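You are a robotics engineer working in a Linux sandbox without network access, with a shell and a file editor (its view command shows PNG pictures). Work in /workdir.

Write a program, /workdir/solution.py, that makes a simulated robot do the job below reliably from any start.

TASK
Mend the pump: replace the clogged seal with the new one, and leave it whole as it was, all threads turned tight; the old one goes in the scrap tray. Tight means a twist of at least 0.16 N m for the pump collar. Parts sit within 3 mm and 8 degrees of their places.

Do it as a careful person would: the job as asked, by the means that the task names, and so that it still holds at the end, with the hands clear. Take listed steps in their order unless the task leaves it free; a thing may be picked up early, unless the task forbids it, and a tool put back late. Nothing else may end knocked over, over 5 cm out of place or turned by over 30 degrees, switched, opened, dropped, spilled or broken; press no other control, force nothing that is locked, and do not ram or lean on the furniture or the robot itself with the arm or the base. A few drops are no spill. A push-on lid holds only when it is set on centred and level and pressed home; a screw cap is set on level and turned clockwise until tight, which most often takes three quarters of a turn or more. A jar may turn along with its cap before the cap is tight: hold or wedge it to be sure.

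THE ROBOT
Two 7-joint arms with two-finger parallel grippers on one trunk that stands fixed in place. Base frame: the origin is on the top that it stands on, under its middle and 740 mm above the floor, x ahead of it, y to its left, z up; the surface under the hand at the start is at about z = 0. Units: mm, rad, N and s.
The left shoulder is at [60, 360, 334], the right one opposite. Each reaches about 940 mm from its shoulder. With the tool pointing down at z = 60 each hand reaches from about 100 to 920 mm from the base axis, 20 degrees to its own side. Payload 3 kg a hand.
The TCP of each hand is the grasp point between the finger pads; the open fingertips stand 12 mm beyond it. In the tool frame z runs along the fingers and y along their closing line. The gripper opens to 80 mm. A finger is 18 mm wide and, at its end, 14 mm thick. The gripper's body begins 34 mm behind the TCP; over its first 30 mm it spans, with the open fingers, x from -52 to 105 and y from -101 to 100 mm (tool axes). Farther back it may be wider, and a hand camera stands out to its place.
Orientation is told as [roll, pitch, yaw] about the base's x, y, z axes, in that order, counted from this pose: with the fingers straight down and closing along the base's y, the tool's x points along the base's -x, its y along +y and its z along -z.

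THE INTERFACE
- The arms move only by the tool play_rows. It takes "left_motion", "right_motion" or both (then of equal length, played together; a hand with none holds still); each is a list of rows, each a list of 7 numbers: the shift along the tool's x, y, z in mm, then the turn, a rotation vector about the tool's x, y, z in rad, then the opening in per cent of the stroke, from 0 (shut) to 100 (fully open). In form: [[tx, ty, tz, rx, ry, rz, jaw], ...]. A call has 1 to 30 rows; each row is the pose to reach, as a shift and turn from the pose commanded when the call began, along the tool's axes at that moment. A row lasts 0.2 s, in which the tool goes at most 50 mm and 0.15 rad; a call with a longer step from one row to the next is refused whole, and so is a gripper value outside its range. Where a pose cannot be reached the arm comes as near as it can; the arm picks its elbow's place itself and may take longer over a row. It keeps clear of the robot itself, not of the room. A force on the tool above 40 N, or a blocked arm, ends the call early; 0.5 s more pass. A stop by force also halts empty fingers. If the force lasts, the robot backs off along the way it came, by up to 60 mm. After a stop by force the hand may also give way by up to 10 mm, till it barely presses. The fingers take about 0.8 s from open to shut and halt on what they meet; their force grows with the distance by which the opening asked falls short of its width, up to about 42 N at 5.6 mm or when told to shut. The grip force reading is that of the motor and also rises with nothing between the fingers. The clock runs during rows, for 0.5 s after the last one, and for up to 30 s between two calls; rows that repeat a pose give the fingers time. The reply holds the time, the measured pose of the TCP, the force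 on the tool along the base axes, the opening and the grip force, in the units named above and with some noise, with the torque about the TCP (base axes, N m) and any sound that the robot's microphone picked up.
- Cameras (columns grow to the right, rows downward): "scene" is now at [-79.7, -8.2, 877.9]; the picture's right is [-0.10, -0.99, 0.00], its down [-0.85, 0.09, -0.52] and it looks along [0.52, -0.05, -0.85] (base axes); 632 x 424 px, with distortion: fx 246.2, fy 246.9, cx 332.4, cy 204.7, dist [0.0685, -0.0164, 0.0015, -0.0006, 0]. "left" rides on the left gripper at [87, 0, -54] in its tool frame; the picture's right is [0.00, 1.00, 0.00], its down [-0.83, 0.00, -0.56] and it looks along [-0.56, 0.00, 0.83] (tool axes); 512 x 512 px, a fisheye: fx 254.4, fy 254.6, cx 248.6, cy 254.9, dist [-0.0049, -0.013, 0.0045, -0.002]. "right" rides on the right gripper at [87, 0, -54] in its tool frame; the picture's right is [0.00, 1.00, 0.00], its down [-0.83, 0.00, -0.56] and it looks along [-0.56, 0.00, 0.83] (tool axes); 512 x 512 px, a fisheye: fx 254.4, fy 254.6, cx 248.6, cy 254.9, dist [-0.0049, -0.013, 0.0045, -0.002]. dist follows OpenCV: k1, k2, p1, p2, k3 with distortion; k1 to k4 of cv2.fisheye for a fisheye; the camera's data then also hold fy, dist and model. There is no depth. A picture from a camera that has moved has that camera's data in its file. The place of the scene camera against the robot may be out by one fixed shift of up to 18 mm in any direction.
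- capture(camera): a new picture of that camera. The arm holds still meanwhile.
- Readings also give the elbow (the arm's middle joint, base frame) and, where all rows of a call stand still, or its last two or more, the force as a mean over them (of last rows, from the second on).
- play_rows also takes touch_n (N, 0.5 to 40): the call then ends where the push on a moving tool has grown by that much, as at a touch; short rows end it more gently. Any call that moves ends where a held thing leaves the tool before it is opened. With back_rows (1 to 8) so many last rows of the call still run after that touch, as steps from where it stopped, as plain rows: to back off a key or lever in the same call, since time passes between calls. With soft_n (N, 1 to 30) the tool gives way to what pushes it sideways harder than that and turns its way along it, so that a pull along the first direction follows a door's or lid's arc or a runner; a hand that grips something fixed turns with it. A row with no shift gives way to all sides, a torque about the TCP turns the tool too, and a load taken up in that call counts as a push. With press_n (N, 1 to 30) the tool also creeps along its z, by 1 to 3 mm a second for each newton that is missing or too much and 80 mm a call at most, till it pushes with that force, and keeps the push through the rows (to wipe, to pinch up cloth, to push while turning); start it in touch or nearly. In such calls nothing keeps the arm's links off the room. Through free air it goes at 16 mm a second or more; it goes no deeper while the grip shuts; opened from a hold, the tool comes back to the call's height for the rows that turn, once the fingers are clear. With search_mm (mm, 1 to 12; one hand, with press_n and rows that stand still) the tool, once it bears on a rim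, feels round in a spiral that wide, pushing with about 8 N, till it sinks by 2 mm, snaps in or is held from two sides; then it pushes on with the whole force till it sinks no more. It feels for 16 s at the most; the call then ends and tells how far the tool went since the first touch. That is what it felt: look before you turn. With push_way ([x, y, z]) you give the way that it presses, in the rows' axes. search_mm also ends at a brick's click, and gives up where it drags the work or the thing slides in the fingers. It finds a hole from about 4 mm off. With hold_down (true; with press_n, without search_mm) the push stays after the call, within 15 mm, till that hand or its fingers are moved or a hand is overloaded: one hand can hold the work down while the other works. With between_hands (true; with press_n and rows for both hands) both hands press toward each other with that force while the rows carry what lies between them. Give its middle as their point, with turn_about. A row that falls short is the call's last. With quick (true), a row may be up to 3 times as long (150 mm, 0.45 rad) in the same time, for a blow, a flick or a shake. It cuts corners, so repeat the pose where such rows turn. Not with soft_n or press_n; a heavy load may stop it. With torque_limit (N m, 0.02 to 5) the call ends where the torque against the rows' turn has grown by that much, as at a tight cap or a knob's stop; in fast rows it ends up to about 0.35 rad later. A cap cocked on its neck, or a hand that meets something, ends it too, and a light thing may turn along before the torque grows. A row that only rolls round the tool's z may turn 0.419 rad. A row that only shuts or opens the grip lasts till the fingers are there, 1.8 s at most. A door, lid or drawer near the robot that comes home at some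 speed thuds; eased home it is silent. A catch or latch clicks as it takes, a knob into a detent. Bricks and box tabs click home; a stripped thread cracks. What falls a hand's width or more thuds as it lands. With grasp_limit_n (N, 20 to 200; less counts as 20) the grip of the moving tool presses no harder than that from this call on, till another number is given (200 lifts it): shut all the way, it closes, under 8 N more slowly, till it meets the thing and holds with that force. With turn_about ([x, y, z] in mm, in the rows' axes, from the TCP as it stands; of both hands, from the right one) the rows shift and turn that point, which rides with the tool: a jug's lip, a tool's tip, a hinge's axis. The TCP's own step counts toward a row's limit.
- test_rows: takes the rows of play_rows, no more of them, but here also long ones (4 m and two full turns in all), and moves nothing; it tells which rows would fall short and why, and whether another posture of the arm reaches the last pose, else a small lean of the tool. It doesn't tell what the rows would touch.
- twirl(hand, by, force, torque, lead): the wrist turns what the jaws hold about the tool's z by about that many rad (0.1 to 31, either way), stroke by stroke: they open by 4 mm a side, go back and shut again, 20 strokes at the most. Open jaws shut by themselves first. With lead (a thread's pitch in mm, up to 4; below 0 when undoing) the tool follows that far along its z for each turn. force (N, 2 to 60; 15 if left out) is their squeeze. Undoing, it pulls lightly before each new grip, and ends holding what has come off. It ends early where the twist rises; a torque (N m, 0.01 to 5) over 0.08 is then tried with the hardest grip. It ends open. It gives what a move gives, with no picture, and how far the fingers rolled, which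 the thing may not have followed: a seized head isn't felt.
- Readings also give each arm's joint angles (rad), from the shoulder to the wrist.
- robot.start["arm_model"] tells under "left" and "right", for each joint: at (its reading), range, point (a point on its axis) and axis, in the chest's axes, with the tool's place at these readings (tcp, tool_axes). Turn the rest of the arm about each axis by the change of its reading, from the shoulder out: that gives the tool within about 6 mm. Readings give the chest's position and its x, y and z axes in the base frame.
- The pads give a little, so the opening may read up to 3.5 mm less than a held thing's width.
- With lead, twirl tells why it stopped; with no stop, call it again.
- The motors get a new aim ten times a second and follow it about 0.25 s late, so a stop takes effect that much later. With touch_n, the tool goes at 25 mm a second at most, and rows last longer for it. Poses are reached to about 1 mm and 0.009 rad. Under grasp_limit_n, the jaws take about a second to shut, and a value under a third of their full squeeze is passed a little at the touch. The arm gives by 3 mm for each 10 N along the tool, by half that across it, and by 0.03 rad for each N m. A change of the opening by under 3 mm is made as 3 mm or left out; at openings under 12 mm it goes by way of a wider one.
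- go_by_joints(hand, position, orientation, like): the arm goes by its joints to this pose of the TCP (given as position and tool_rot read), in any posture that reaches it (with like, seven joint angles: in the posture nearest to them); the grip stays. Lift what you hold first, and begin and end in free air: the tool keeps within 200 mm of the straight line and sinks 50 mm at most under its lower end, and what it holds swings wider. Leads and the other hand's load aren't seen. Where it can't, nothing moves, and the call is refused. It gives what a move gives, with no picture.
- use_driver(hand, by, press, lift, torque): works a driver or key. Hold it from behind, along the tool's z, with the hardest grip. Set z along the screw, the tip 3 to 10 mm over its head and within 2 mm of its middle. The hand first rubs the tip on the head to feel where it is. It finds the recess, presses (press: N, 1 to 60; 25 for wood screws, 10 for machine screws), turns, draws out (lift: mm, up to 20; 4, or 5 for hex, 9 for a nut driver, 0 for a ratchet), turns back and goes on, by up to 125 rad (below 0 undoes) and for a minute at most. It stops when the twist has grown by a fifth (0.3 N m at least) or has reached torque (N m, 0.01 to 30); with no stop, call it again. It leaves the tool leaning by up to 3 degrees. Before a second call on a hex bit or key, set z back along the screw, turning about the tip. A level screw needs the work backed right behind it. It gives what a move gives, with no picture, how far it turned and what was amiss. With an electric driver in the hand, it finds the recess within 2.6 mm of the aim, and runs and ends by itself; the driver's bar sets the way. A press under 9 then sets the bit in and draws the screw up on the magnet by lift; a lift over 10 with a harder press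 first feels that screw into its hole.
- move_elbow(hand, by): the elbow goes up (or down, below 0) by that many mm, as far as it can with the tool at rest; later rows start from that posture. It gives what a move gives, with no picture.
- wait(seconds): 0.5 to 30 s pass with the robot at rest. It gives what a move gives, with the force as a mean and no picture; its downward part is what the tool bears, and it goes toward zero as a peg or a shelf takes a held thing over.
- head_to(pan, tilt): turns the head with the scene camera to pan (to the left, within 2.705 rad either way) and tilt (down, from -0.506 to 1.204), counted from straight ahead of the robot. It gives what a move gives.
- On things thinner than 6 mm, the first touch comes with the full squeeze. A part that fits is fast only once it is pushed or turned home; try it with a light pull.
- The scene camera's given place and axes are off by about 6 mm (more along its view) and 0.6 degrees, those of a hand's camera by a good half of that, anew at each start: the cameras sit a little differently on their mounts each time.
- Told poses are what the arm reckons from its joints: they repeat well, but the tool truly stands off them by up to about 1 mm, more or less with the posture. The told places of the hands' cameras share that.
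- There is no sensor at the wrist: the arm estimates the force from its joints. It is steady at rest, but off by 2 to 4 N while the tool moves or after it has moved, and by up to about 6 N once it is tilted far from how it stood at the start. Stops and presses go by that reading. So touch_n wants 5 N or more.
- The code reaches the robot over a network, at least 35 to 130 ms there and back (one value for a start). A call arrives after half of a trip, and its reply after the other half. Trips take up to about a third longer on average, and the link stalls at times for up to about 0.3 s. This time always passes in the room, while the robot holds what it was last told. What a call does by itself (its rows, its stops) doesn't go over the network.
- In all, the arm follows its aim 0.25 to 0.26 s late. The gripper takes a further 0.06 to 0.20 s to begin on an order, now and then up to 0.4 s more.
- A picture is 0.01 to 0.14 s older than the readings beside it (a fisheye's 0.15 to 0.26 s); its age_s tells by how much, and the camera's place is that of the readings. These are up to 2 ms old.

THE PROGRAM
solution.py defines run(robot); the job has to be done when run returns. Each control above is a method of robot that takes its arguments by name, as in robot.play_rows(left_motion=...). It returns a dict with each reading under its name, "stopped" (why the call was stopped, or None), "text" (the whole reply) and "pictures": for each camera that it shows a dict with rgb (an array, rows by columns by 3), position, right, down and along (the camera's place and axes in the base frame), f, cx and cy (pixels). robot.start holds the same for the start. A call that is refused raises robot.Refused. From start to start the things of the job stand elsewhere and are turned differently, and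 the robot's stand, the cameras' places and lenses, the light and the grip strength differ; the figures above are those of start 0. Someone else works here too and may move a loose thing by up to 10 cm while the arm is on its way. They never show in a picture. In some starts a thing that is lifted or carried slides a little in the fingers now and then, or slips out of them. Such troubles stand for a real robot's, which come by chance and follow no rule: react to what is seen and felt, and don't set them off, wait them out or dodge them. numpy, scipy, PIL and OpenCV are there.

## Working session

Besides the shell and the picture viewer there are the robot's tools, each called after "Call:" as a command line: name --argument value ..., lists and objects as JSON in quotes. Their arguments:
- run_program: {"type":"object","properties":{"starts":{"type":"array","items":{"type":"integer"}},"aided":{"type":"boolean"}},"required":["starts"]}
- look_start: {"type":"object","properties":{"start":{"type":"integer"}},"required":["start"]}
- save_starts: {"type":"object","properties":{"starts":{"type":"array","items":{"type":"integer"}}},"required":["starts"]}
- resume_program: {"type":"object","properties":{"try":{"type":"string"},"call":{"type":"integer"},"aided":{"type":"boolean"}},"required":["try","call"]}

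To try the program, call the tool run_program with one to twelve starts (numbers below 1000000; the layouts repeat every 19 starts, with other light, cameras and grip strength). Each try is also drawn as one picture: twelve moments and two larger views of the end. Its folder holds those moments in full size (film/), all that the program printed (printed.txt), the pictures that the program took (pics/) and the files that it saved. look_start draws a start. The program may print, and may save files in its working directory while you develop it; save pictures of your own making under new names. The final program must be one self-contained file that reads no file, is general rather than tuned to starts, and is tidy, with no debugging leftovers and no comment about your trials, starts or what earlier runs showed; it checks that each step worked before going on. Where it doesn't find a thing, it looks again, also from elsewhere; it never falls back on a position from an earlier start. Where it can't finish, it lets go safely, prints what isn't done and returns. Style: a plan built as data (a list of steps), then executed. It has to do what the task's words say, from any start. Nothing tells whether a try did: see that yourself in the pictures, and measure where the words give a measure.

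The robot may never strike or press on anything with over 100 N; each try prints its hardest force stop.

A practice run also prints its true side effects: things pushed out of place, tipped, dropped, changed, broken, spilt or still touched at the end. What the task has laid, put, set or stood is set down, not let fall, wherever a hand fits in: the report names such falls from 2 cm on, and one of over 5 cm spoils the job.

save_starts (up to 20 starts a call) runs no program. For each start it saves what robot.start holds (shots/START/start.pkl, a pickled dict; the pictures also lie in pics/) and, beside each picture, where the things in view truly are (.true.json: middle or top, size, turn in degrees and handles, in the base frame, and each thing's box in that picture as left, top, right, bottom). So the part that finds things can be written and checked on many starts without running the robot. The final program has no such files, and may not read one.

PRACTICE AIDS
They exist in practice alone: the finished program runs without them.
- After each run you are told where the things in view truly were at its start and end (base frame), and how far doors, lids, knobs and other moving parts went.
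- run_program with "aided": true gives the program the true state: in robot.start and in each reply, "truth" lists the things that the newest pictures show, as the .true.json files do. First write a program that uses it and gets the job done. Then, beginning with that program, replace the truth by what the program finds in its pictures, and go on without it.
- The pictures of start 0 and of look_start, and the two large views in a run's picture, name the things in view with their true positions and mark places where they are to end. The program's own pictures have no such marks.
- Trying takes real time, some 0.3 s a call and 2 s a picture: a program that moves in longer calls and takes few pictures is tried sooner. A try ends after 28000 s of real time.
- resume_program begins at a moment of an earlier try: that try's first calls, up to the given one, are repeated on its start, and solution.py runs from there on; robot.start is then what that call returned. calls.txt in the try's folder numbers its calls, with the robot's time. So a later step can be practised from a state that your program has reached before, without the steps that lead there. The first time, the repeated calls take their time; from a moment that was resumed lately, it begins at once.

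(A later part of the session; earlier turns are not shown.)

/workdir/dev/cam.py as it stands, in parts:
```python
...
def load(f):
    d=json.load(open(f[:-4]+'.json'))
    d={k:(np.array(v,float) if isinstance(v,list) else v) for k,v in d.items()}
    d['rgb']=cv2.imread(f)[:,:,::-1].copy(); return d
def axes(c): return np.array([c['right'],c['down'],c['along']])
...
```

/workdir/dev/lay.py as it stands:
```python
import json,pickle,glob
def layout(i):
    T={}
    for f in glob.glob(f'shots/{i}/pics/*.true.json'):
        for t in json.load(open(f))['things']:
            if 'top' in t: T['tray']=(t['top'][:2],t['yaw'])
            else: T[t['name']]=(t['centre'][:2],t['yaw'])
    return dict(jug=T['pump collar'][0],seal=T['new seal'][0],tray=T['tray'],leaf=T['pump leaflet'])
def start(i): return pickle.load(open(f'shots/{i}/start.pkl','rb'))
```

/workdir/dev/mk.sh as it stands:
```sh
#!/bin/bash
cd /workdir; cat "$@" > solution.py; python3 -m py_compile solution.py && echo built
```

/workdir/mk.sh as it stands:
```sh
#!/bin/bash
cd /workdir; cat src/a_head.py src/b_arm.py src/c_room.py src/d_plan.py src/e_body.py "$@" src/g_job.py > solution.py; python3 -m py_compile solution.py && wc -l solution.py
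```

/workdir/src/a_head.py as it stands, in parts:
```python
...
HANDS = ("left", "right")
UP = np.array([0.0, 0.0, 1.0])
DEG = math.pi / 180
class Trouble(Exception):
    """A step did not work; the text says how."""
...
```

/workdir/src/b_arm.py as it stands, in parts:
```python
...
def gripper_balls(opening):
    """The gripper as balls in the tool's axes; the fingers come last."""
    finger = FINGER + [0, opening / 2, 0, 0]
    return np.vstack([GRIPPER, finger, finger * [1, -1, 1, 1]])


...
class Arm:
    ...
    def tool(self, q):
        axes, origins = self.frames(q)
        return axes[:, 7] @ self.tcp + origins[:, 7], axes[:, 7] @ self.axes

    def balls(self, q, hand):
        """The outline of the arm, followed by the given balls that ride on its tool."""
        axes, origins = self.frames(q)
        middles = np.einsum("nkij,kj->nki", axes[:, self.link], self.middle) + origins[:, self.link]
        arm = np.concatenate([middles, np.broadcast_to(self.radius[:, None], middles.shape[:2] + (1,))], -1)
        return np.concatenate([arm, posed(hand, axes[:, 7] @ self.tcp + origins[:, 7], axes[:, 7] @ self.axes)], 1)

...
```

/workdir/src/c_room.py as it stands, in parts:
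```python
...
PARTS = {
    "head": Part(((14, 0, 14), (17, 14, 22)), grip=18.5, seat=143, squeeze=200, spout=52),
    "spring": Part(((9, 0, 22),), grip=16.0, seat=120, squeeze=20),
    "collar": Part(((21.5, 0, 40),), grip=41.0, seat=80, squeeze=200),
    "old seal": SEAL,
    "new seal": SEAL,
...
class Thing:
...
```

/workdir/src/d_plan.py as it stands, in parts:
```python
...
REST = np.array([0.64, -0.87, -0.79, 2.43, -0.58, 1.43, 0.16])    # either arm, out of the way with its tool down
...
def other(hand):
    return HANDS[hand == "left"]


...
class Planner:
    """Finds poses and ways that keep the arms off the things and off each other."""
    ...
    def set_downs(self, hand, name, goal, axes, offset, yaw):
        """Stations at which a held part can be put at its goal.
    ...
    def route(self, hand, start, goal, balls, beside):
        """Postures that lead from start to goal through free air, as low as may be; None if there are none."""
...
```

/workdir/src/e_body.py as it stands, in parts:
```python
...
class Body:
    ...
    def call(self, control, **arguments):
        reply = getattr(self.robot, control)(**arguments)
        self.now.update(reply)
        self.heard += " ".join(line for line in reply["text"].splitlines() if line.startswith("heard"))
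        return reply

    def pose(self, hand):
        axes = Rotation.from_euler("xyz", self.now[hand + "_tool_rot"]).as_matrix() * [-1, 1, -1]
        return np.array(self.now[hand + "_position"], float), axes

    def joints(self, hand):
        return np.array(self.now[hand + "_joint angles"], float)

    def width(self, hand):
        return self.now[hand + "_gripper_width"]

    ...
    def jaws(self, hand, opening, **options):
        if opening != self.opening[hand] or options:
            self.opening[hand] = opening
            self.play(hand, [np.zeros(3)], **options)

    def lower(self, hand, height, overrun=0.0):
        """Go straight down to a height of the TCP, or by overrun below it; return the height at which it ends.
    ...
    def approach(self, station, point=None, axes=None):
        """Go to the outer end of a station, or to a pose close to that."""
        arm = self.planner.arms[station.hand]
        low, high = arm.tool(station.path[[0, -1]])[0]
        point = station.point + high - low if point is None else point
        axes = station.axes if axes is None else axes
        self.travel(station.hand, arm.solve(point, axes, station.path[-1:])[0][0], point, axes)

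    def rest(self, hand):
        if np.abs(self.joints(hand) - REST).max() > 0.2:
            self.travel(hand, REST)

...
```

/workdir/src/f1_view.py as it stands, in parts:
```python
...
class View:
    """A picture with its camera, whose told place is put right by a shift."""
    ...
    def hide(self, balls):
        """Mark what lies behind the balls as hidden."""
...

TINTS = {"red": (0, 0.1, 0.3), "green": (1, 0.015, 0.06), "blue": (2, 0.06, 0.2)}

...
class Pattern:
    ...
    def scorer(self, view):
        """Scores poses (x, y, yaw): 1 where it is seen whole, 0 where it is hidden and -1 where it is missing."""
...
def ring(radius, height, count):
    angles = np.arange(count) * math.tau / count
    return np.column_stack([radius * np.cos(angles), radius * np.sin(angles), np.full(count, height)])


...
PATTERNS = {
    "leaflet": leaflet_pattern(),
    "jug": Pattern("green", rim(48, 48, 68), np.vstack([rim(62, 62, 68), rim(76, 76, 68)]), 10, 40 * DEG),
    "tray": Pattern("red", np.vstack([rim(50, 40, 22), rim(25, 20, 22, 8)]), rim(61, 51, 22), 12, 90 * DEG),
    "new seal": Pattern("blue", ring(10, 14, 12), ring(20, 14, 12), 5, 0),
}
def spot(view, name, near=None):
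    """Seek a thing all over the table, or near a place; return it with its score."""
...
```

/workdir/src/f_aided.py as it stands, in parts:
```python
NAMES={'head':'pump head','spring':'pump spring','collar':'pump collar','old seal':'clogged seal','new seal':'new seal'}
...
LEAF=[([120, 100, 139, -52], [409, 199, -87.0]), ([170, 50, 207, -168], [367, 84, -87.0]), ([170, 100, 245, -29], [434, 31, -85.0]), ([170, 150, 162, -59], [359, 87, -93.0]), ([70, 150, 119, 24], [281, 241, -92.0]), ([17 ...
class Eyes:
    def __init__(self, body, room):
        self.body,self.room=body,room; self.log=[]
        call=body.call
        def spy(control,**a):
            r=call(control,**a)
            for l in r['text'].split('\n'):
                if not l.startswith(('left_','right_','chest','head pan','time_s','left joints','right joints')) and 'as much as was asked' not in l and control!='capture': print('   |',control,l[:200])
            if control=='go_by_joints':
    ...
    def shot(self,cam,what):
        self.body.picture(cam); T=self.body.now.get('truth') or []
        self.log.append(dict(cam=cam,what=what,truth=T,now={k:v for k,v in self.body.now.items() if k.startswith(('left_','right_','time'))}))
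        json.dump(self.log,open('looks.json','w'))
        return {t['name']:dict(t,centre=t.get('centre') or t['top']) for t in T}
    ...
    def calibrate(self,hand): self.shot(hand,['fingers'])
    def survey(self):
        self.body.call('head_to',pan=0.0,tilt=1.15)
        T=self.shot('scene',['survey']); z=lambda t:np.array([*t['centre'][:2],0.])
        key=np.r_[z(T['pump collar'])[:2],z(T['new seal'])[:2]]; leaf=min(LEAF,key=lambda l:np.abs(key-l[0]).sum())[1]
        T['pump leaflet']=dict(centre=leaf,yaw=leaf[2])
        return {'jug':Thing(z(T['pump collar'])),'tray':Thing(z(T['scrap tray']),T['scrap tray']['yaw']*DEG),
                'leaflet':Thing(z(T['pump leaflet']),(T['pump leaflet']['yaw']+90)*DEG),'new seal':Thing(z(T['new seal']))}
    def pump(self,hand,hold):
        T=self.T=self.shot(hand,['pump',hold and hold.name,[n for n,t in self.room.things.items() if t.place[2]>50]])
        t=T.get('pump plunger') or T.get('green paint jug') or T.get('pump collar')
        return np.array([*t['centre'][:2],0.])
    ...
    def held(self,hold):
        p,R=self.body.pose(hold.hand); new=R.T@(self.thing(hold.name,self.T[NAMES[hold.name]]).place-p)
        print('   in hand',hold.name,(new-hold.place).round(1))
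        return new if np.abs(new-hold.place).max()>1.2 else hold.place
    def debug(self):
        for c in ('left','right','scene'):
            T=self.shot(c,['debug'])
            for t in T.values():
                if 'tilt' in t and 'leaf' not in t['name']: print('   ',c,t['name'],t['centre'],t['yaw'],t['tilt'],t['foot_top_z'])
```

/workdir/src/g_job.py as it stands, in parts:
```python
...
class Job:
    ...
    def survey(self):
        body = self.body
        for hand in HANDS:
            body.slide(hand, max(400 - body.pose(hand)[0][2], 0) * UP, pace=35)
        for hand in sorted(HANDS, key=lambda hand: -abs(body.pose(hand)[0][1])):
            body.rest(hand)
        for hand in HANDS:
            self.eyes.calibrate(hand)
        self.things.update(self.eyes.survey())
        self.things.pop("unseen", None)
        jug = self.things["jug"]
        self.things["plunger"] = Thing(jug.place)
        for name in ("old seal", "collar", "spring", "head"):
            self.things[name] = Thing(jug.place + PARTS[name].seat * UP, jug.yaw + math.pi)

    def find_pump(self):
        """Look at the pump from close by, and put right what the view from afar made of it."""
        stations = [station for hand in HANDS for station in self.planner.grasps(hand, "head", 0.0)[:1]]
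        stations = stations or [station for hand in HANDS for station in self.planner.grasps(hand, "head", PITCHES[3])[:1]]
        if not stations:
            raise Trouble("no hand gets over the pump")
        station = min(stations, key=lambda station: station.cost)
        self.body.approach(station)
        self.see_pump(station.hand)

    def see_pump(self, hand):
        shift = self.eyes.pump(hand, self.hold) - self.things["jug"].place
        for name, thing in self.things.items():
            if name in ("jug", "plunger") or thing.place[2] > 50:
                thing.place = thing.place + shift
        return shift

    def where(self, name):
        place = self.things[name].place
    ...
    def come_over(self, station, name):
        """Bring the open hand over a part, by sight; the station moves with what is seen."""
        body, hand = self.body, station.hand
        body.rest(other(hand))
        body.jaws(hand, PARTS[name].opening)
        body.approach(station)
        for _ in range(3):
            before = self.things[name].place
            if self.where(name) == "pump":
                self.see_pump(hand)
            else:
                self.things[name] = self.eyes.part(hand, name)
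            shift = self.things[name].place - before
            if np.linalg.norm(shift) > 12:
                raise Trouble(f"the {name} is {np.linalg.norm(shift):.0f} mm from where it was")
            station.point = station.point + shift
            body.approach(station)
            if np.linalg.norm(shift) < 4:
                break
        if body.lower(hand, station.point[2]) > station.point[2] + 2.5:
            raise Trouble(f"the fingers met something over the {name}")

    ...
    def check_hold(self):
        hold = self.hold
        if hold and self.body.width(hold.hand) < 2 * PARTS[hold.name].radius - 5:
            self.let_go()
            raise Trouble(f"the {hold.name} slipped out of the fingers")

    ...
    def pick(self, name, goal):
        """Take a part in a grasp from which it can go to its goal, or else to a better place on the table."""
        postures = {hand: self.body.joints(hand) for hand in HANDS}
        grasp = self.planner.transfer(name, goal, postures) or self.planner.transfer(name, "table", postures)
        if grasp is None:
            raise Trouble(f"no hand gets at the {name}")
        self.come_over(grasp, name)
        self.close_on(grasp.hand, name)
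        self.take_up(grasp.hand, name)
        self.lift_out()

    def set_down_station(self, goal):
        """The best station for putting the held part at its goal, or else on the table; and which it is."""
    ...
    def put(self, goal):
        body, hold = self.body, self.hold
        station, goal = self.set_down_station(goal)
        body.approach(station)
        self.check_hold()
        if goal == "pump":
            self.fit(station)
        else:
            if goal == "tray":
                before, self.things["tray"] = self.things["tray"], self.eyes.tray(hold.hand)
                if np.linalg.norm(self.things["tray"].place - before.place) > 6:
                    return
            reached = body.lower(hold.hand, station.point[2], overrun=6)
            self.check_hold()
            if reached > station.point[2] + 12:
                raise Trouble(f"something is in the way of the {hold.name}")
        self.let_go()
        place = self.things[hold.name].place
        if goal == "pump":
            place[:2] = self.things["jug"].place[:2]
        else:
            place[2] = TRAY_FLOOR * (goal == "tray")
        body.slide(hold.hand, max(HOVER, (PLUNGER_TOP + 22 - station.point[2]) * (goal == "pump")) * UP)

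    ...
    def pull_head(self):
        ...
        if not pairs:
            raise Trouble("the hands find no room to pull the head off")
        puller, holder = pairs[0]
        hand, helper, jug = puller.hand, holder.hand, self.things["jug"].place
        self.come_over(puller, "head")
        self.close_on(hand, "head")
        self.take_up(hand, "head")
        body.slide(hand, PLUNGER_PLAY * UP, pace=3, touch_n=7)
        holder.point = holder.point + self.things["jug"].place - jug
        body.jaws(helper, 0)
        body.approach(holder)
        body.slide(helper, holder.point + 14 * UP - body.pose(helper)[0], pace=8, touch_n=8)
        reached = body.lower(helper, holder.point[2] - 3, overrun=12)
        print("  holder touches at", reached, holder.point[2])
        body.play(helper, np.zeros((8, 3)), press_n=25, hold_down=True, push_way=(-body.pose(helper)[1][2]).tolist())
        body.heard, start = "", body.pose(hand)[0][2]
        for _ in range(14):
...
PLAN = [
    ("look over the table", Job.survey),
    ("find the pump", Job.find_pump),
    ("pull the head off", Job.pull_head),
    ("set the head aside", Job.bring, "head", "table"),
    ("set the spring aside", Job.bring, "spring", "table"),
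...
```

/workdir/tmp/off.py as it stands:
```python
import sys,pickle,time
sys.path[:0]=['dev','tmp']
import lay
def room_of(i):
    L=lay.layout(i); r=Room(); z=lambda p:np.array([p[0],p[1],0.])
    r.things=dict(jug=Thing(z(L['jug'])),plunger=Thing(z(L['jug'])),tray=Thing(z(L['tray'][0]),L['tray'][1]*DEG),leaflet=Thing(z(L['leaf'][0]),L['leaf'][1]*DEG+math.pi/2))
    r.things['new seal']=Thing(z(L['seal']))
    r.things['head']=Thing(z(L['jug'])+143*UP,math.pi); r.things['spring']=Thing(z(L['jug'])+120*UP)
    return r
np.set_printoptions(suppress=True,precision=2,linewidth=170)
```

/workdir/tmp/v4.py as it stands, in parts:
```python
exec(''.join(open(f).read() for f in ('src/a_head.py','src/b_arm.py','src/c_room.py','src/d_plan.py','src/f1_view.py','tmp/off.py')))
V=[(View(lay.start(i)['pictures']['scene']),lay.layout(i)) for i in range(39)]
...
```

```bash
cd /workdir; export OMP_NUM_THREADS=1; python3 - <<'E'
s=open('src/f1_view.py').read()
s=s.replace('"blue": (2, 0.06, 0.2)','"blue": (2, 0.04, 0.14)').replace('ring(10, 14, 12), ring(20, 14, 12)','ring(10, 12, 12), ring(20, 12, 12)')
open('src/f1_view.py','w').write(s)

s=open('src/f_aided.py').read()
a=s.index("LEAF=["); b=s.index("class Eyes")
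s=s[:a]+s[b:]
a=s.index("    def survey(self):"); b=s.index("    def pump(")
s=s[:a]+'''    def overview(self):
        body=self.body
        self.shot('scene',['glance',{n:[*t.place,t.yaw] for n,t in self.room.things.items()}]); view=View(body.now['pictures']['scene'],self.scene_shift)
        for hand,arm in body.planner.arms.items():
            view.hide(arm.balls(body.joints(hand)[None],np.vstack([gripper_balls(body.width(hand)),body.load[hand]]))[0]+[0,0,0,10])
        return view
    def survey(self):
        self.body.call('head_to',pan=0.0,tilt=1.15); self.scene_shift=np.zeros(3)
        view=self.overview(); found={n:spot(view,n) for n in PATTERNS}
        print('   survey',found)
        return {n:t for n,(t,s) in found.items()}
    def glance(self):
        view,moved,out=self.overview(),[],''
        for name in ('leaflet','tray','new seal'):
            thing=self.room.things.get(name)
            if thing is None or thing.place[2]>2: continue
            here=PATTERNS[name].scorer(view)(np.array([[*thing.place[:2],thing.yaw]]))[0]
            found,score=spot(view,name,thing.place); d=np.linalg.norm(found.place-thing.place)
            out+=' %s %.2f/%.2f/%.0f'%(name,here,score,d)
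            if score>max(here+0.2,0.5 if name=='new seal' else 0.15) and d>10 and here<0.1:
                self.room.things[name]=found; moved.append(name); print('   MOVED',name,thing,found)
        print('   glance t=%.0f'%self.body.now['time_s'],out)
        return moved
'''+s[b:]
s=s.replace("""        p,R=self.body.pose(hold.hand); new=""","""        if NAMES[hold.name] not in self.T: print('   held not in truth'); return hold.place
        p,R=self.body.pose(hold.hand); new=""")
s=s.replace("    def debug(self):","    def look_held(self,hold):\n        self.T=self.shot(hold.hand,['held',hold.name,hold.place.tolist(),hold.axes.tolist()]); return self.held(hold)\n    def debug(self):")
s=s.replace("['pump',hold and hold.name,[n for n,t in self.room.things.items() if t.place[2]>50]]","['pump',hold and [hold.name,hold.place.tolist(),hold.axes.tolist()],[n for n,t in self.room.things.items() if t.place[2]>50]]")
s=s.replace("        t=T.get('pump plunger') or T.get('green paint jug') or T.get('pump collar')","        t=T.get('pump barrel') or T.get('pump plunger') or T.get('green paint jug') or T.get('pump collar')")
open('src/f_aided.py','w').write(s)

s=open('src/g_job.py').read()
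s=s.replace("""        self.body.approach(station)
        self.see_pump(station.hand)
""","""        self.body.approach(station)
        shift = self.see_pump(station.hand)
        self.eyes.scene_shift = self.eyes.scene_shift + shift
        for name in ("tray", "leaflet", "new seal"):
            self.things[name].place = self.things[name].place + shift

    def glance(self):
        moved = self.eyes.glance()
        if moved:
            raise Trouble(f"the {moved[0]} is away from where it was")
""")
s=s.replace("""        body.rest(other(hand))
        body.jaws(hand, PARTS[name].opening)
""","""        self.glance()
        body.rest(other(hand))
        body.jaws(hand, PARTS[name].opening)
""")
s=s.replace("""        station, goal = self.set_down_station(goal)
        body.approach(station)
        self.check_hold()
""","""        self.eyes.glance()
        station, goal = self.set_down_station(goal)
        print("  put", hold.name, goal, station.hand, station.point.round(), (Rotation.from_matrix(station.axes*[1,-1,-1]).as_euler('yxz')[[2,0,1]]/DEG).round())
        body.approach(station)
        self.check_hold()
""")
s=s.replace("""            reached = body.lower(hold.hand, station.point[2], overrun=6)
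""","""            self.eyes.look_held(hold)
            reached = body.lower(hold.hand, station.point[2], overrun=6)
            print("  set down at", round(reached - station.point[2], 1))
""")
s=s.replace("""        self.come_over(grasp, name)
""","""        print("  pick", name, grasp.hand, grasp.point.round(), (Rotation.from_matrix(grasp.axes*[1,-1,-1]).as_euler('yxz')[[2,0,1]]/DEG).round())
        self.come_over(grasp, name)
""")
s=s.replace("""        for hand in HANDS:
            self.body.rest(hand)


PLAN""","""        self.eyes.glance()
        for hand in HANDS:
            self.body.rest(hand)
        self.eyes.glance()


PLAN""")
s=s.replace("""        holder.point = holder.point""","""        self.eyes.glance()
        holder.point = holder.point""")
open('src/g_job.py','w').write(s)
E
./mk.sh src/f1_view.py src/f_aided.py
```

```text
1282 solution.py
```

Call:
run_program --starts '[2,0]' --aided true

```text
start 2: the program ran to its end; ended at 123 s after 79 calls; force stops 0; side effects: mend spring is still touched; picture: runs/019_start2/film.png
truly, at the start (base frame, mm): new seal middle [245.0, -29.0, 8.0], turned -154.0 degrees; pump collar middle [170.0, 100.0, 100.0], turned -90.0 degrees; pump head middle [152.0, 100.0, 154.0], turned -90.0 degrees; scrap tray top [205.0, -137.0, 4.0], turned 97.0 degrees; pump leaflet middle [434.0, 31.0, 133.0], turned -85.0 degrees; scrap tray middle [205.0, -137.0, 13.0], turned 97.0 degrees
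truly, at the end (base frame, mm): pump plunger middle [170.0, 99.0, 105.0], turned -90.0 degrees; new seal middle [245.0, -29.0, 8.0], turned -154.0 degrees; pump spring middle [288.0, 186.0, 490.0], turned 137.0 degrees; pump collar middle [170.0, 100.0, 100.0], turned -90.0 degrees; pump head middle [222.0, 283.0, 11.0], turned -87.0 degrees; scrap tray top [205.0, -137.0, 4.0], turned 97.0 degrees
-0.06 -0.09  2.46 -0.01  0.74  1.14]
   posture off by 0.2 [ 1.225 -0.056  0.11   2.457  0.003  0.742  1.129] [ 1.42 -0.06 -0.09  2.46 -0.01  0.74  1.14]
   glance t=46  leaflet 0.18/0.19/1 tray 0.28/0.33/11 new seal 0.00/0.00/151
  holder touches at 85.0 85.12132034355963
  pull 192.0 -1.9 [-4.4, 3.0, 24.8] [212.2 137.   84.8]
  pull 193.2 -5.2 [-4.3, 2.9, 24.7] [212.2 137.   84.8]
  pull 193.4 -13.9 [-4.3, 2.9, 24.7] [212.3 137.   84.8]
  pull 193.9 -20.1 [-2.9, 2.9, 25.0] [212.5 136.8  84.9]
  pull 197.0 -18.6 [-2.9, 3.0, 25.0] [212.7 136.8  85. ]
   | play_rows heard: pop
  pull 204.5 0.1 [-4.4, 2.9, 24.9] [212.  136.8  84.8]
set the head aside t=81.4
   glance t=82  leaflet 0.14/0.15/1 tray 0.26/0.31/2 new seal 0.00/0.00/156
  put head table right [240. 285.  19.] [-165.    0.    0.]
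   in hand head [-0.4 -0.1  0.1]
  set down at -0.1
set the spring aside t=92.6
  pick spring right [170. 100. 136.] [177.   0.   0.]
   glance t=97  leaflet 0.00/0.06/155 tray 0.36/0.39/2 new seal 0.99/0.99/1
   posture off by 0.11 [ 1.222  0.024  0.115  2.485 -0.01   0.627  1.401] [ 1.33  0.03  0.01  2.48 -0.    0.64  1.39]
   posture off by 0.11 [ 1.222  0.023  0.115  2.485 -0.009  0.63   1.4  ] [ 1.33  0.02  0.01  2.48 -0.    0.64  1.39]
   glance t=111  leaflet 0.20/0.22/2 tray 0.26/0.31/12 new seal 0.00/0.00/127
  put spring table right [  90. -150.   16.] [50.  0. -0.]
   posture off by 0.12 [ 1.407 -0.099 -0.159  2.368 -0.675  0.398  0.777] [ 1.53 -0.1  -0.28  2.36 -0.7   0.4   0.79]
set the spring aside: the right arm cannot go to [  90. -150.   61.]: it found no way there; nothing moved
    left pump plunger [170.0, 99.0, 105.0] -90.0 0 [58.0, 152.0]
    left new seal [245.0, -29.0, 8.0] -154.0 0 [0.0, 16.0]
    left pump spring [288.0, 186.0, 490.0] 137.0 69 [475.0, 506.0]
    left pump collar [170.0, 100.0, 100.0] -90.0 0 [80.0, 120.0]
    left pump head [222.0, 283.0, 11.0] -87.0 0 [0.0, 22.0]
    right new seal [245.0, -29.0, 8.0] -154.0 0 [0.0, 16.0]
    right pump spring [288.0, 186.0, 490.0] 137.0 69 [475.0, 506.0]
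    right pump collar [170.0, 100.0, 100.0] -90.0 0 [80.0, 120.0]
    right pump head [222.0, 283.0, 11.0] -87.0 0 [0.0, 22.0]
    scene pump plunger [170.0, 99.0, 105.0] -90.0 0 [58.0, 152.0]
    scene new seal [245.0, -29.0, 8.0] -154.0 0 [0.0, 16.0]
    scene pump spring [288.0, 186.0, 490.0] 137.0 69 [475.0, 506.0]
    scene pump collar [170.0, 100.0, 100.0] -90.0 0 [80.0, 120.0]
    scene pump head [222.0, 283.0, 11.0] -87.0 0 [0.0, 22.0]

start 0: the program ran to its end; ended at 392 s after 224 calls; force stops 2, the hardest at 40 N; side effects: none; picture: runs/019_start0/film.png
truly, at the start (base frame, mm): new seal middle [139.0, -52.0, 8.0], turned 20.0 degrees; pump collar middle [120.0, 100.0, 100.0], turned -90.0 degrees; pump head middle [102.0, 100.0, 154.0], turned -90.0 degrees; scrap tray top [150.0, -220.0, 4.0], turned -90.0 degrees; pump leaflet middle [409.0, 199.0, 133.0], turned -87.0 degrees; green paint jug middle [120.0, 100.0, 46.0], turned -90.0 degrees
truly, at the end (base frame, mm): pump plunger middle [121.0, 100.0, 105.0], turned -98.0 degrees; pump spring middle [255.0, 30.0, 11.0], turned -90.0 degrees; pump collar middle [121.0, 100.0, 100.0], turned -15.0 degrees; pump head middle [237.0, -58.0, 11.0], turned -169.0 degrees; clogged seal middle [151.0, -221.0, 12.0], turned -119.0 degrees; scrap tray top [150.0, -220.0, 4.0], turned -90.0 degrees; green paint jug middle [121.0, 100.0, 46.0], turned -90.0 degrees; pump leaflet middle [409.0, 199.0, 133.0], turned -87.0 degrees; scrap tray middle [150.0, -220.0, 13.0], turned -90.0 degrees
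play_rows stopped in row 3 (right hand): the torque grew by the amount asked; the commanded pose is now the measured one
   more 0.002000000000000307 False [0.28, -0.06, -0.01]
   | play_rows stops so far: 1, the hardest at 40 N
   | play_rows stops so far: 1, the hardest at 40 N
put the spring back t=383.2
  pick spring right [255.  30.  16.] [-160.    0.    0.]
   | wait stops so far: 1, the hardest at 40 N
   glance t=385  leaflet 0.38/0.38/1 tray 0.28/0.30/3
   | play_rows stops so far: 1, the hardest at 40 N
   | go_by_joints stops so far: 2, the hardest at 40 N
   | go_by_joints stopped (right hand): the force on the tool passed its limit at 40 N (the readings are from after the stop); the commanded pose is now the measured one
   posture off by 0.79 [ 1.07   0.028  0.29   2.534  0.028  0.579 -0.04 ] [ 1.13  0.15 -0.02  2.61  0.01  0.38  0.75]
put the spring back: the right arm was stopped on its way: stopped (right hand): the force on the tool passed its limit at 40 N (the readings are from after the stop); the commanded pose is now the measured one
   | wait stops so far: 2, the hardest at 40 N
    left pump plunger [121.0, 100.0, 105.0] -98.0 0 [58.0, 152.0]
    left pump spring [255.0, 30.0, 11.0] -90.0 0 [0.0, 22.0]
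    left pump collar [121.0, 100.0, 100.0] -15.0 0 [80.0, 120.0]
    left pump head [237.0, -58.0, 11.0] -169.0 0 [0.0, 22.0]
    left clogged seal [151.0, -221.0, 12.0] -119.0 0 [4.0, 20.0]
    left scrap tray [150.0, -220.0, 13.0] -90.0 0 [0.0, 25.0]
    left green paint jug [121.0, 100.0, 46.0] -90.0 0 [0.0, 92.0]
   | wait stops so far: 2, the hardest at 40 N
    right pump plunger [121.0, 100.0, 105.0] -98.0 0 [58.0, 152.0]
    right pump spring [255.0, 30.0, 11.0] -90.0 0 [0.0, 22.0]
    right pump collar [121.0, 100.0, 100.0] -15.0 0 [80.0, 120.0]
    right pump head [237.0, -58.0, 11.0] -169.0 0 [0.0, 22.0]
    right green paint jug [121.0, 100.0, 46.0] -90.0 0 [0.0, 92.0]
    right scrap tray [150.0, -220.0, 13.0] -90.0 0 [0.0, 25.0]
   | wait stops so far: 2, the hardest at 40 N
    scene pump plunger [121.0, 100.0, 105.0] -98.0 0 [58.0, 152.0]
    scene pump spring [255.0, 30.0, 11.0] -90.0 0 [0.0, 22.0]
    scene pump collar [121.0, 100.0, 100.0] -15.0 0 [80.0, 120.0]
    scene pump head [237.0, -58.0, 11.0] -169.0 0 [0.0, 22.0]
    scene clogged seal [151.0, -221.0, 12.0] -119.0 0 [4.0, 20.0]
    scene scrap tray [150.0, -220.0, 13.0] -90.0 0 [0.0, 25.0]
    scene green paint jug [121.0, 100.0, 46.0] -90.0 0 [0.0, 92.0]
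```

```bash
cd /workdir; grep -v "stops so far" runs/019_start0/printed.txt | cut -c1-200 | head -130; head -12 runs/019_start2/printed.txt | cut -c1-200
```

```text
look over the table t=0.0
   survey {'leaflet': (Thing(place=array([415.15166188, 193.72675115,   0.        ]), yaw=np.float64(0.05027395922967419)), np.float32(0.5565063)), 'jug': (Thing(place=array([124.95121391,  94.5614395
find the pump t=16.1
pull the head off t=22.9
   glance t=34  leaflet 0.37/0.38/1 tray 0.21/0.23/13 new seal 0.00/0.00/132
   posture off by 0.1 [ 1.337 -0.073  0.098  2.499  0.007  0.714 -0.424] [ 1.44 -0.07 -0.    2.5  -0.    0.72 -0.42]
   glance t=51  leaflet 0.38/0.38/1 tray 0.25/0.27/16 new seal 0.00/0.00/97
  holder touches at 89.2 84.92256914616735
  pull 191.6 0.1 [-2.2, 4.8, 23.6] [161.7 138.4  88.8]
  pull 193.3 -1.0 [-2.2, 4.9, 23.5] [161.7 138.4  88.8]
  pull 193.4 -11.7 [-2.1, 4.8, 23.6] [161.7 138.4  88.8]
  pull 193.9 -17.9 [-1.2, 4.6, 23.2] [162.1 138.5  88.7]
  pull 196.6 -18.7 [-2.8, 1.9, 27.6] [162.4 138.1  88.8]
  pull 197.7 -22.9 [-0.9, 2.0, 26.4] [162.8 137.9  88.9]
   | play_rows heard: pop
   | play_rows stopped in row 3 (left hand): the force on the tool passed its limit at 40 N (the readings are from after the stop); the commanded pose is now the measured one
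  pull 203.2 0.9 [-0.3, 0.8, 3.4] [161.6 138.   89.2]
set the head aside t=85.2
   glance t=86  leaflet 0.34/0.34/1 tray 0.19/0.22/12 new seal 0.00/0.00/140
  put head table right [240. -75.  19.] [135.   0.  -0.]
   in hand head [ 0.3 -0.1 -0.1]
  set down at 0.1
set the spring aside t=96.6
  pick spring right [120. 100. 136.] [-166.    0.    0.]
   glance t=98  leaflet 0.66/0.67/0 tray 0.73/0.74/1 new seal 0.97/0.97/0
   posture off by 0.11 [ 1.201  0.     0.241  2.512 -0.005  0.63   1.199] [ 1.09  0.    0.35  2.51 -0.    0.63  1.2 ]
   posture off by 0.11 [ 1.201e+00  0.000e+00  2.410e-01  2.513e+00 -2.000e-03  6.280e-01
  1.199e+00] [ 1.09 -0.    0.35  2.51  0.    0.63  1.2 ]
   glance t=113  leaflet 0.38/0.39/2 tray 0.25/0.27/16 new seal 0.00/0.00/142
  put spring table right [255.  30.  16.] [-165.    0.    0.]
   in hand spring [ 0.7  0.2 -0.1]
  set down at -0.3
unscrew the collar t=122.6
   glance t=124  leaflet 0.53/0.53/0 tray 0.97/0.98/2 new seal 0.98/0.99/1
   posture off by 0.2 [ 1.274 -0.054  0.168  2.499  0.01   0.696  0.648] [ 1.47 -0.05 -0.03  2.5  -0.    0.69  0.66]
   posture off by 0.2 [ 1.274 -0.056  0.168  2.499  0.016  0.698  0.644] [ 1.47 -0.05 -0.03  2.5  -0.    0.69  0.66]
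  turned 4.001185307179586 [119.8  99.1 122.6] [ 0.737  0.192  0.668  2.52  -0.255  0.485 -3.163] [0.0, 0.0, 0.1]
  turned 8.00136412133105 [119.8  99.2 124.5] [ 0.742  0.183  0.665  2.522 -0.234  0.485 -3.178] [1.0, 0.1, 0.7]
  turned 12.004547178516045 [120.1  99.  126.5] [ 0.75   0.175  0.66   2.52  -0.223  0.494 -3.189] [1.7, -0.2, 0.3]
  turned 16.006729980299426 [120.2  99.4 128.3] [ 0.763  0.169  0.649  2.519 -0.208  0.501 -3.194] [0.8, -0.8, 1.8]
  turned 20.005913037721854 [120.3  99.5 129.7] [ 0.801  0.159  0.614  2.52  -0.194  0.499 -3.197] [1.0, 0.4, -0.1]
  pull test 7.400000000000006 0.1 None
set the collar aside t=196.8
   glance t=198  leaflet 0.35/0.35/1 tray 0.00/0.04/13 new seal 0.00/0.00/144
  put collar table right [225. 225.  41.] [75.  0.  0.]
   in hand collar [-0.4  0.1  2.3]
  set down at 2.4
put the clogged seal in the scrap tray t=209.6
  pick old seal right [120.  99. 121.] [69.  0.  0.]
   glance t=211  leaflet 0.13/0.14/4 tray 0.72/0.74/2 new seal 0.99/0.99/0
   glance t=226  leaflet 0.38/0.38/1 tray 0.22/0.24/14 new seal 0.00/0.00/135
  put old seal tray right [ 150. -220.   24.] [40.  0. -0.]
   posture off by 0.23 [ 1.154 -0.042  0.127  2.592 -0.644  0.52  -2.285] [ 1.39 -0.04 -0.11  2.59 -0.66  0.52 -2.27]
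   posture off by 0.41 [ 1.049  0.005  0.068  2.704 -1.319  0.3   -1.653] [ 1.45  0.01 -0.34  2.7  -1.33  0.29 -1.64]
   in hand old seal [ 0.3 -0.4  0.1]
  set down at -0.1
fit the new seal t=243.7
  pick new seal right [140. -52.  20.] [-50.   0.   0.]
   glance t=245  leaflet 0.65/0.65/0 tray 0.06/0.09/17 new seal 0.95/0.95/0
   posture off by 0.13 [ 1.567  0.12  -0.632  2.902 -2.108 -0.112 -0.394] [ 1.51  0.1  -0.6   2.93 -2.01 -0.1  -0.52]
   glance t=264  leaflet 0.64/0.65/1 tray 0.00/0.00/65
  put new seal pump right [120.  99. 122.] [-50.   0.   0.]
   in hand new seal [-1.  -0.   0.1]
  new seal rests at 100.9
set the collar on t=276.4
  pick collar right [225. 225.  41.] [-70.   0.   0.]
   glance t=278  leaflet 0.40/0.40/3 tray 0.26/0.29/2
   glance t=292  leaflet 0.15/0.15/1 tray 0.97/0.99/2
  put collar pump right [120.  99. 121.] [-40.  -0.  -0.]
   posture off by 0.11 [ 1.309 -0.131  0.131  2.463  0.016  0.812 -1.018] [ 1.42 -0.13  0.02  2.46  0.    0.81 -1.01]
   posture off by 0.12 [ 1.300e+00 -5.200e-02  1.410e-01  2.498e+00  2.000e-03  7.000e-01
 -1.007e+00] [ 1.42 -0.05  0.02  2.5  -0.    0.7  -1.01]
   in hand collar [ 0.5 -0.1  0. ]
   posture off by 0.12 [ 1.300e+00 -3.800e-02  1.410e-01  2.498e+00 -2.000e-03  6.840e-01
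 -1.004e+00] [ 1.42 -0.04  0.02  2.5  -0.    0.68 -1.01]
  collar rests at 89.3
turn the collar tight t=304.4
   glance t=306  leaflet 0.38/0.38/1 tray 0.24/0.27/15
   posture off by 0.18 [ 1.269 -0.07   0.171  2.491  0.024  0.717  0.812] [ 1.45 -0.07 -0.01  2.49 -0.    0.72  0.83]
   posture off by 0.18 [ 1.269 -0.07   0.169  2.491  0.024  0.717  0.81 ] [ 1.45 -0.07 -0.01  2.49 -0.    0.72  0.83]
  turned 4.006185110071089 [120.4 100.  127. ] [0.09, -0.16, -0.06] [0.5, -0.6, 3.9] True
  turned 8.008370417250674 [120.3 100.2 123.7] [-0.09, -0.11, -0.02] [0.3, -0.3, 0.4] True
  turned 12.01055572443026 [120.3 100.2 121.6] [0.08, -0.02, -0.23] [-0.3, 0.3, 0.2] True
  turned 16.010741031609847 [120.4 100.1 119.2] [0.08, 0.22, -0.1] [1.4, -0.2, -0.3] True
   | play_rows stopped in row 22 (right hand): the torque grew by the amount asked; the commanded pose is now the measured one
  turned 18.886926338789433 [120.2 100.1 118.7] [0.26, -0.08, 0.0] [0.5, -0.9, 0.7] False
   | play_rows stopped in row 3 (right hand): the torque grew by the amount asked; the commanded pose is now the measured one
   more -0.007004345159801778 False [0.32, -0.09, 0.06]
   | play_rows stopped in row 3 (right hand): the torque grew by the amount asked; the commanded pose is now the measured one
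   more 8.326672684688674e-17 False [0.29, -0.01, 0.01]
   | play_rows stopped in row 3 (right hand): the torque grew by the amount asked; the commanded pose is now the measured one
   more 0.002000000000000307 False [0.28, -0.06, -0.01]
put the spring back t=383.2
  pick spring right [255.  30.  16.] [-160.    0.    0.]
   glance t=385  leaflet 0.38/0.38/1 tray 0.28/0.30/3
   | go_by_joints stopped (right hand): the force on the tool passed its limit at 40 N (the readings are from after the stop); the commanded pose is now the measured one
   posture off by 0.79 [ 1.07   0.028  0.29   2.534  0.028  0.579 -0.04 ] [ 1.13  0.15 -0.02  2.61  0.01  0.38  0.75]
put the spring back: the right arm was stopped on its way: stopped (right hand): the force on the tool passed its limit at 40 N (the readings are from after the stop); the commanded pose is now the me
    left pump plunger [121.0, 100.0, 105.0] -98.0 0 [58.0, 152.0]
    left pump spring [255.0, 30.0, 11.0] -90.0 0 [0.0, 22.0]
    left pump collar [121.0, 100.0, 100.0] -15.0 0 [80.0, 120.0]
    left pump head [237.0, -58.0, 11.0] -169.0 0 [0.0, 22.0]
    left clogged seal [151.0, -221.0, 12.0] -119.0 0 [4.0, 20.0]
    left scrap tray [150.0, -220.0, 13.0] -90.0 0 [0.0, 25.0]
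    left green paint jug [121.0, 100.0, 46.0] -90.0 0 [0.0, 92.0]
    right pump plunger [121.0, 100.0, 105.0] -98.0 0 [58.0, 152.0]
    right pump spring [255.0, 30.0, 11.0] -90.0 0 [0.0, 22.0]
    right pump collar [121.0, 100.0, 100.0] -15.0 0 [80.0, 120.0]
    right pump head [237.0, -58.0, 11.0] -169.0 0 [0.0, 22.0]
    right green paint jug [121.0, 100.0, 46.0] -90.0 0 [0.0, 92.0]
    right scrap tray [150.0, -220.0, 13.0] -90.0 0 [0.0, 25.0]
    scene pump plunger [121.0, 100.0, 105.0] -98.0 0 [58.0, 152.0]
    scene pump spring [255.0, 30.0, 11.0] -90.0 0 [0.0, 22.0]
    scene pump collar [121.0, 100.0, 100.0] -15.0 0 [80.0, 120.0]
    scene pump head [237.0, -58.0, 11.0] -169.0 0 [0.0, 22.0]
    scene clogged seal [151.0, -221.0, 12.0] -119.0 0 [4.0, 20.0]
    scene scrap tray [150.0, -220.0, 13.0] -90.0 0 [0.0, 25.0]
    scene green paint jug [121.0, 100.0, 46.0] -90.0 0 [0.0, 92.0]
look over the table t=0.0
   survey {'leaflet': (Thing(place=array([448.38105881,  42.37096898,   0.        ]), yaw=np.float64(0.09230936752111554)), np.float32(0.6499755)), 'jug': (Thing(place=array([184.62798393, 113.5778891
find the pump t=12.8
pull the head off t=20.7
   glance t=31  leaflet 0.15/0.15/1 tray 0.57/0.61/2 new seal 0.00/0.00/152
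   posture off by 0.2 [ 1.227e+00 -5.600e-02  1.100e-01  2.457e+00  2.000e-03  7.420e-01
  1.127e+00] [ 1.42 -0.06 -0.09  2.46 -0.01  0.74  1.14]
   posture off by 0.2 [ 1.225 -0.056  0.11   2.457  0.003  0.742  1.129] [ 1.42 -0.06 -0.09  2.46 -0.01  0.74  1.14]
   glance t=46  leaflet 0.18/0.19/1 tray 0.28/0.33/11 new seal 0.00/0.00/151
  holder touches at 85.0 85.12132034355963
  pull 192.0 -1.9 [-4.4, 3.0, 24.8] [212.2 137.   84.8]
  pull 193.2 -5.2 [-4.3, 2.9, 24.7] [212.2 137.   84.8]
```

View /workdir/runs/019_start0/film.png

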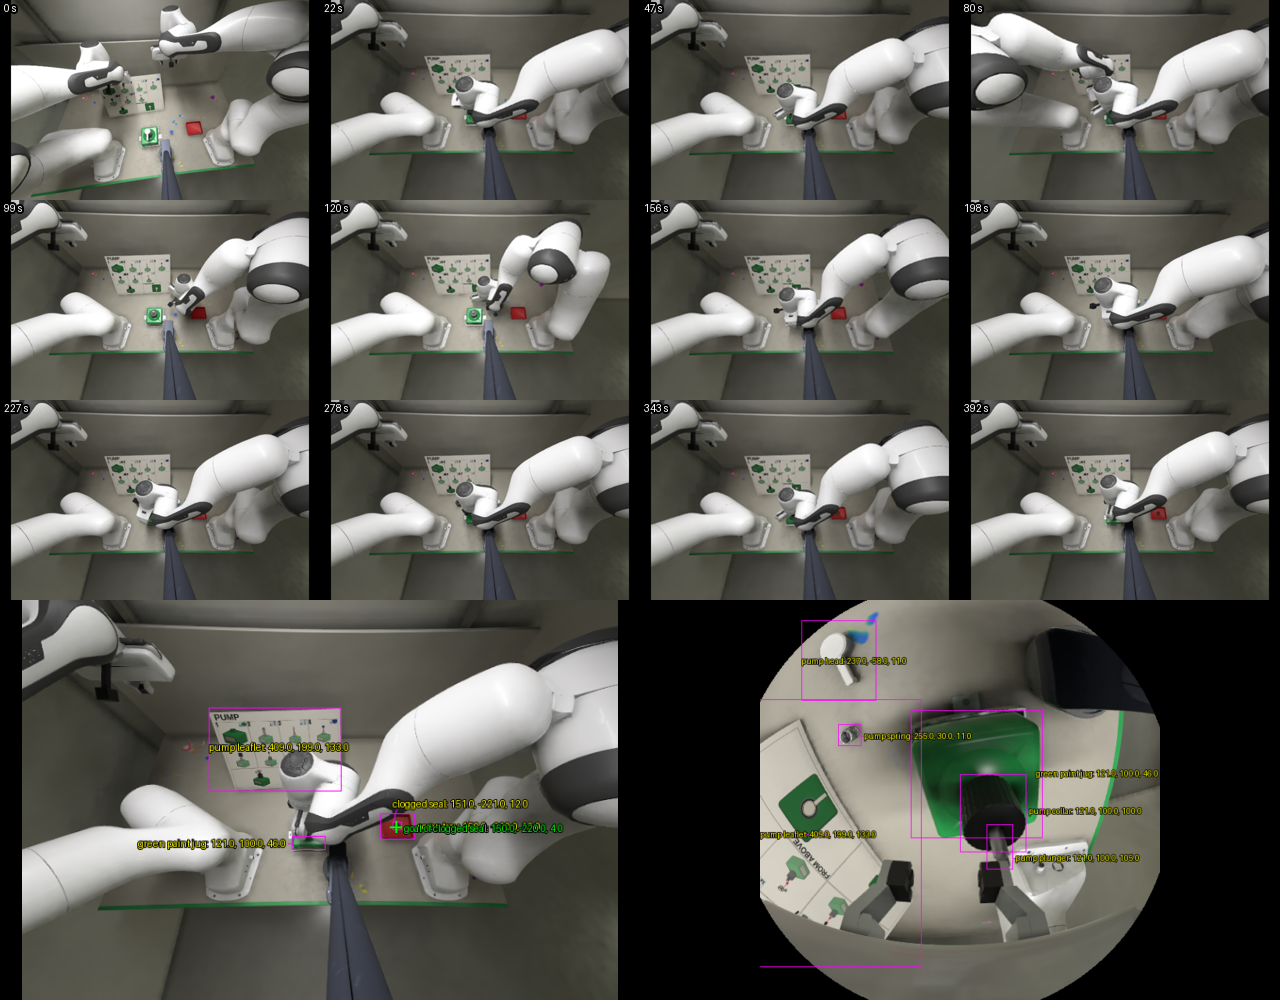

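```bash
cd /workdir; export OMP_NUM_THREADS=1; tail -14 runs/019_start2/calls.txt; python3 - <<'E'
import json
L=json.load(open('runs/019_start2/looks.json'))
for l in L[-5:]: print(l['cam'],l['what'][0],l['now']['right_position'],l['now']['right_tool_rot'],l['now']['right_joint angles'])
E
cat > tmp/t10.py <<'E'
exec(''.join(open(f).read() for f in ('src/a_head.py','src/b_arm.py','src/c_room.py','src/d_plan.py','tmp/off.py')))
def ang(R):
    return np.round(Rotation.from_matrix(R*[1,-1,-1]).as_euler('yxz')[[2,0,1]]/DEG)
s=lay.start(2); room=room_of(2); P=Planner(s,room); A=P.arms['right']
print(A.range.T)
room.things['head']=Thing(np.array([240,285,0.]),-177*DEG); room.things.pop('spring')
q=np.array([1.22,0.0,0.115,2.485,-0.01,0.66,1.4])
p,R=A.tool(q[None]); print(p,ang(R[0]))
e=P.set_downs('right','spring','table',R[0],16*UP,0)
e=[s for s in e if abs(s.point[0]-90)<1][:3]
for st in e:
    print(st.point,ang(st.axes),round(st.cost),st.path[0])
    r=P.route('right',q,st.path[-1],gripper_balls(18),REST)
    for x in r: p,R=A.tool(x[None]); print('   ',x,p[0],ang(R[0]))
E
python3 tmp/t10.py
```

```text
65 106.0 s play_rows
66 107.6 s play_rows
67 109.8 s play_rows
68 110.9 s wait
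69 110.9 s capture
70 114.0 s go_by_joints
71 116.2 s go_by_joints
72 119.2 s go_by_joints
73 120.4 s wait
74 120.5 s capture
75 121.6 s wait
76 121.7 s capture
77 122.8 s wait
78 122.8 s capture
right pump [169.9, 100.0, 180.2] [0.002, -0.004, -0.058] [1.222, 0.026, 0.115, 2.482, -0.009, 0.63, 1.401]
scene glance [169.6, 98.6, 180.4] [0.002, -0.004, -0.058] [1.208, 0.021, 0.127, 2.487, -0.009, 0.63, 1.401]
left debug [286.6, 181.5, 492.2] [-1.133, 0.546, 3.084] [2.159, -0.346, -1.077, 2.121, -2.084, -0.047, -0.421]
right debug [286.6, 181.5, 492.2] [-1.133, 0.546, 3.084] [2.159, -0.346, -1.077, 2.121, -2.084, -0.045, -0.421]
scene debug [286.6, 181.5, 492.2] [-1.133, 0.546, 3.084] [2.159, -0.346, -1.077, 2.121, -2.084, -0.047, -0.421]
[[-2.86 -1.73 -2.86  0.1  -2.86 -0.58 -3.65]
 [ 2.86  1.73  2.86  3.04  2.86  3.12  2.08]]
[[170.31  96.26 188.84]] [177.   0.   0.]
[  90. -105.   16.] [-73.   0.   0.] 34 [ 2.11  0.51 -0.88  2.89 -1.33 -0.4   0.74]
    [ 1.85  0.4  -1.1   2.66 -1.88  0.03  1.32] [ 327.24 -112.9    64.77] [-100.    2.   27.]
    [ 2.26  0.38 -1.05  2.77 -2.03 -0.37  1.44] [  90. -105.   61.] [-73.   0.   0.]
[  90. -150.   16.] [137.   0.   0.] 36 [ 1.73  0.33  0.02  2.82  2.28 -0.01  0.22]
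    [ 0.14  0.22  1.5   2.82  2.5  -0.38 -0.14] [  90. -150.  101.] [137.   0.   0.]
    [ 0.72  0.24  1.01  2.88  2.15 -0.25  0.3 ] [  90. -150.   61.] [137.   0.   0.]
[ 90. 210.  16.] [-93.   0.   0.] 40 [ 0.88  0.77  0.6   2.05 -0.82  0.57  0.55]
    [ 1.22 -0.08  0.12  2.46  0.    0.77  1.39] [170.31  96.26 228.84] [177.   0.   0.]
    [ 0.81  0.67  0.68  2.09 -0.74  0.63  0.5 ] [ 90. 210.  61.] [-93.   0.   0.]
```

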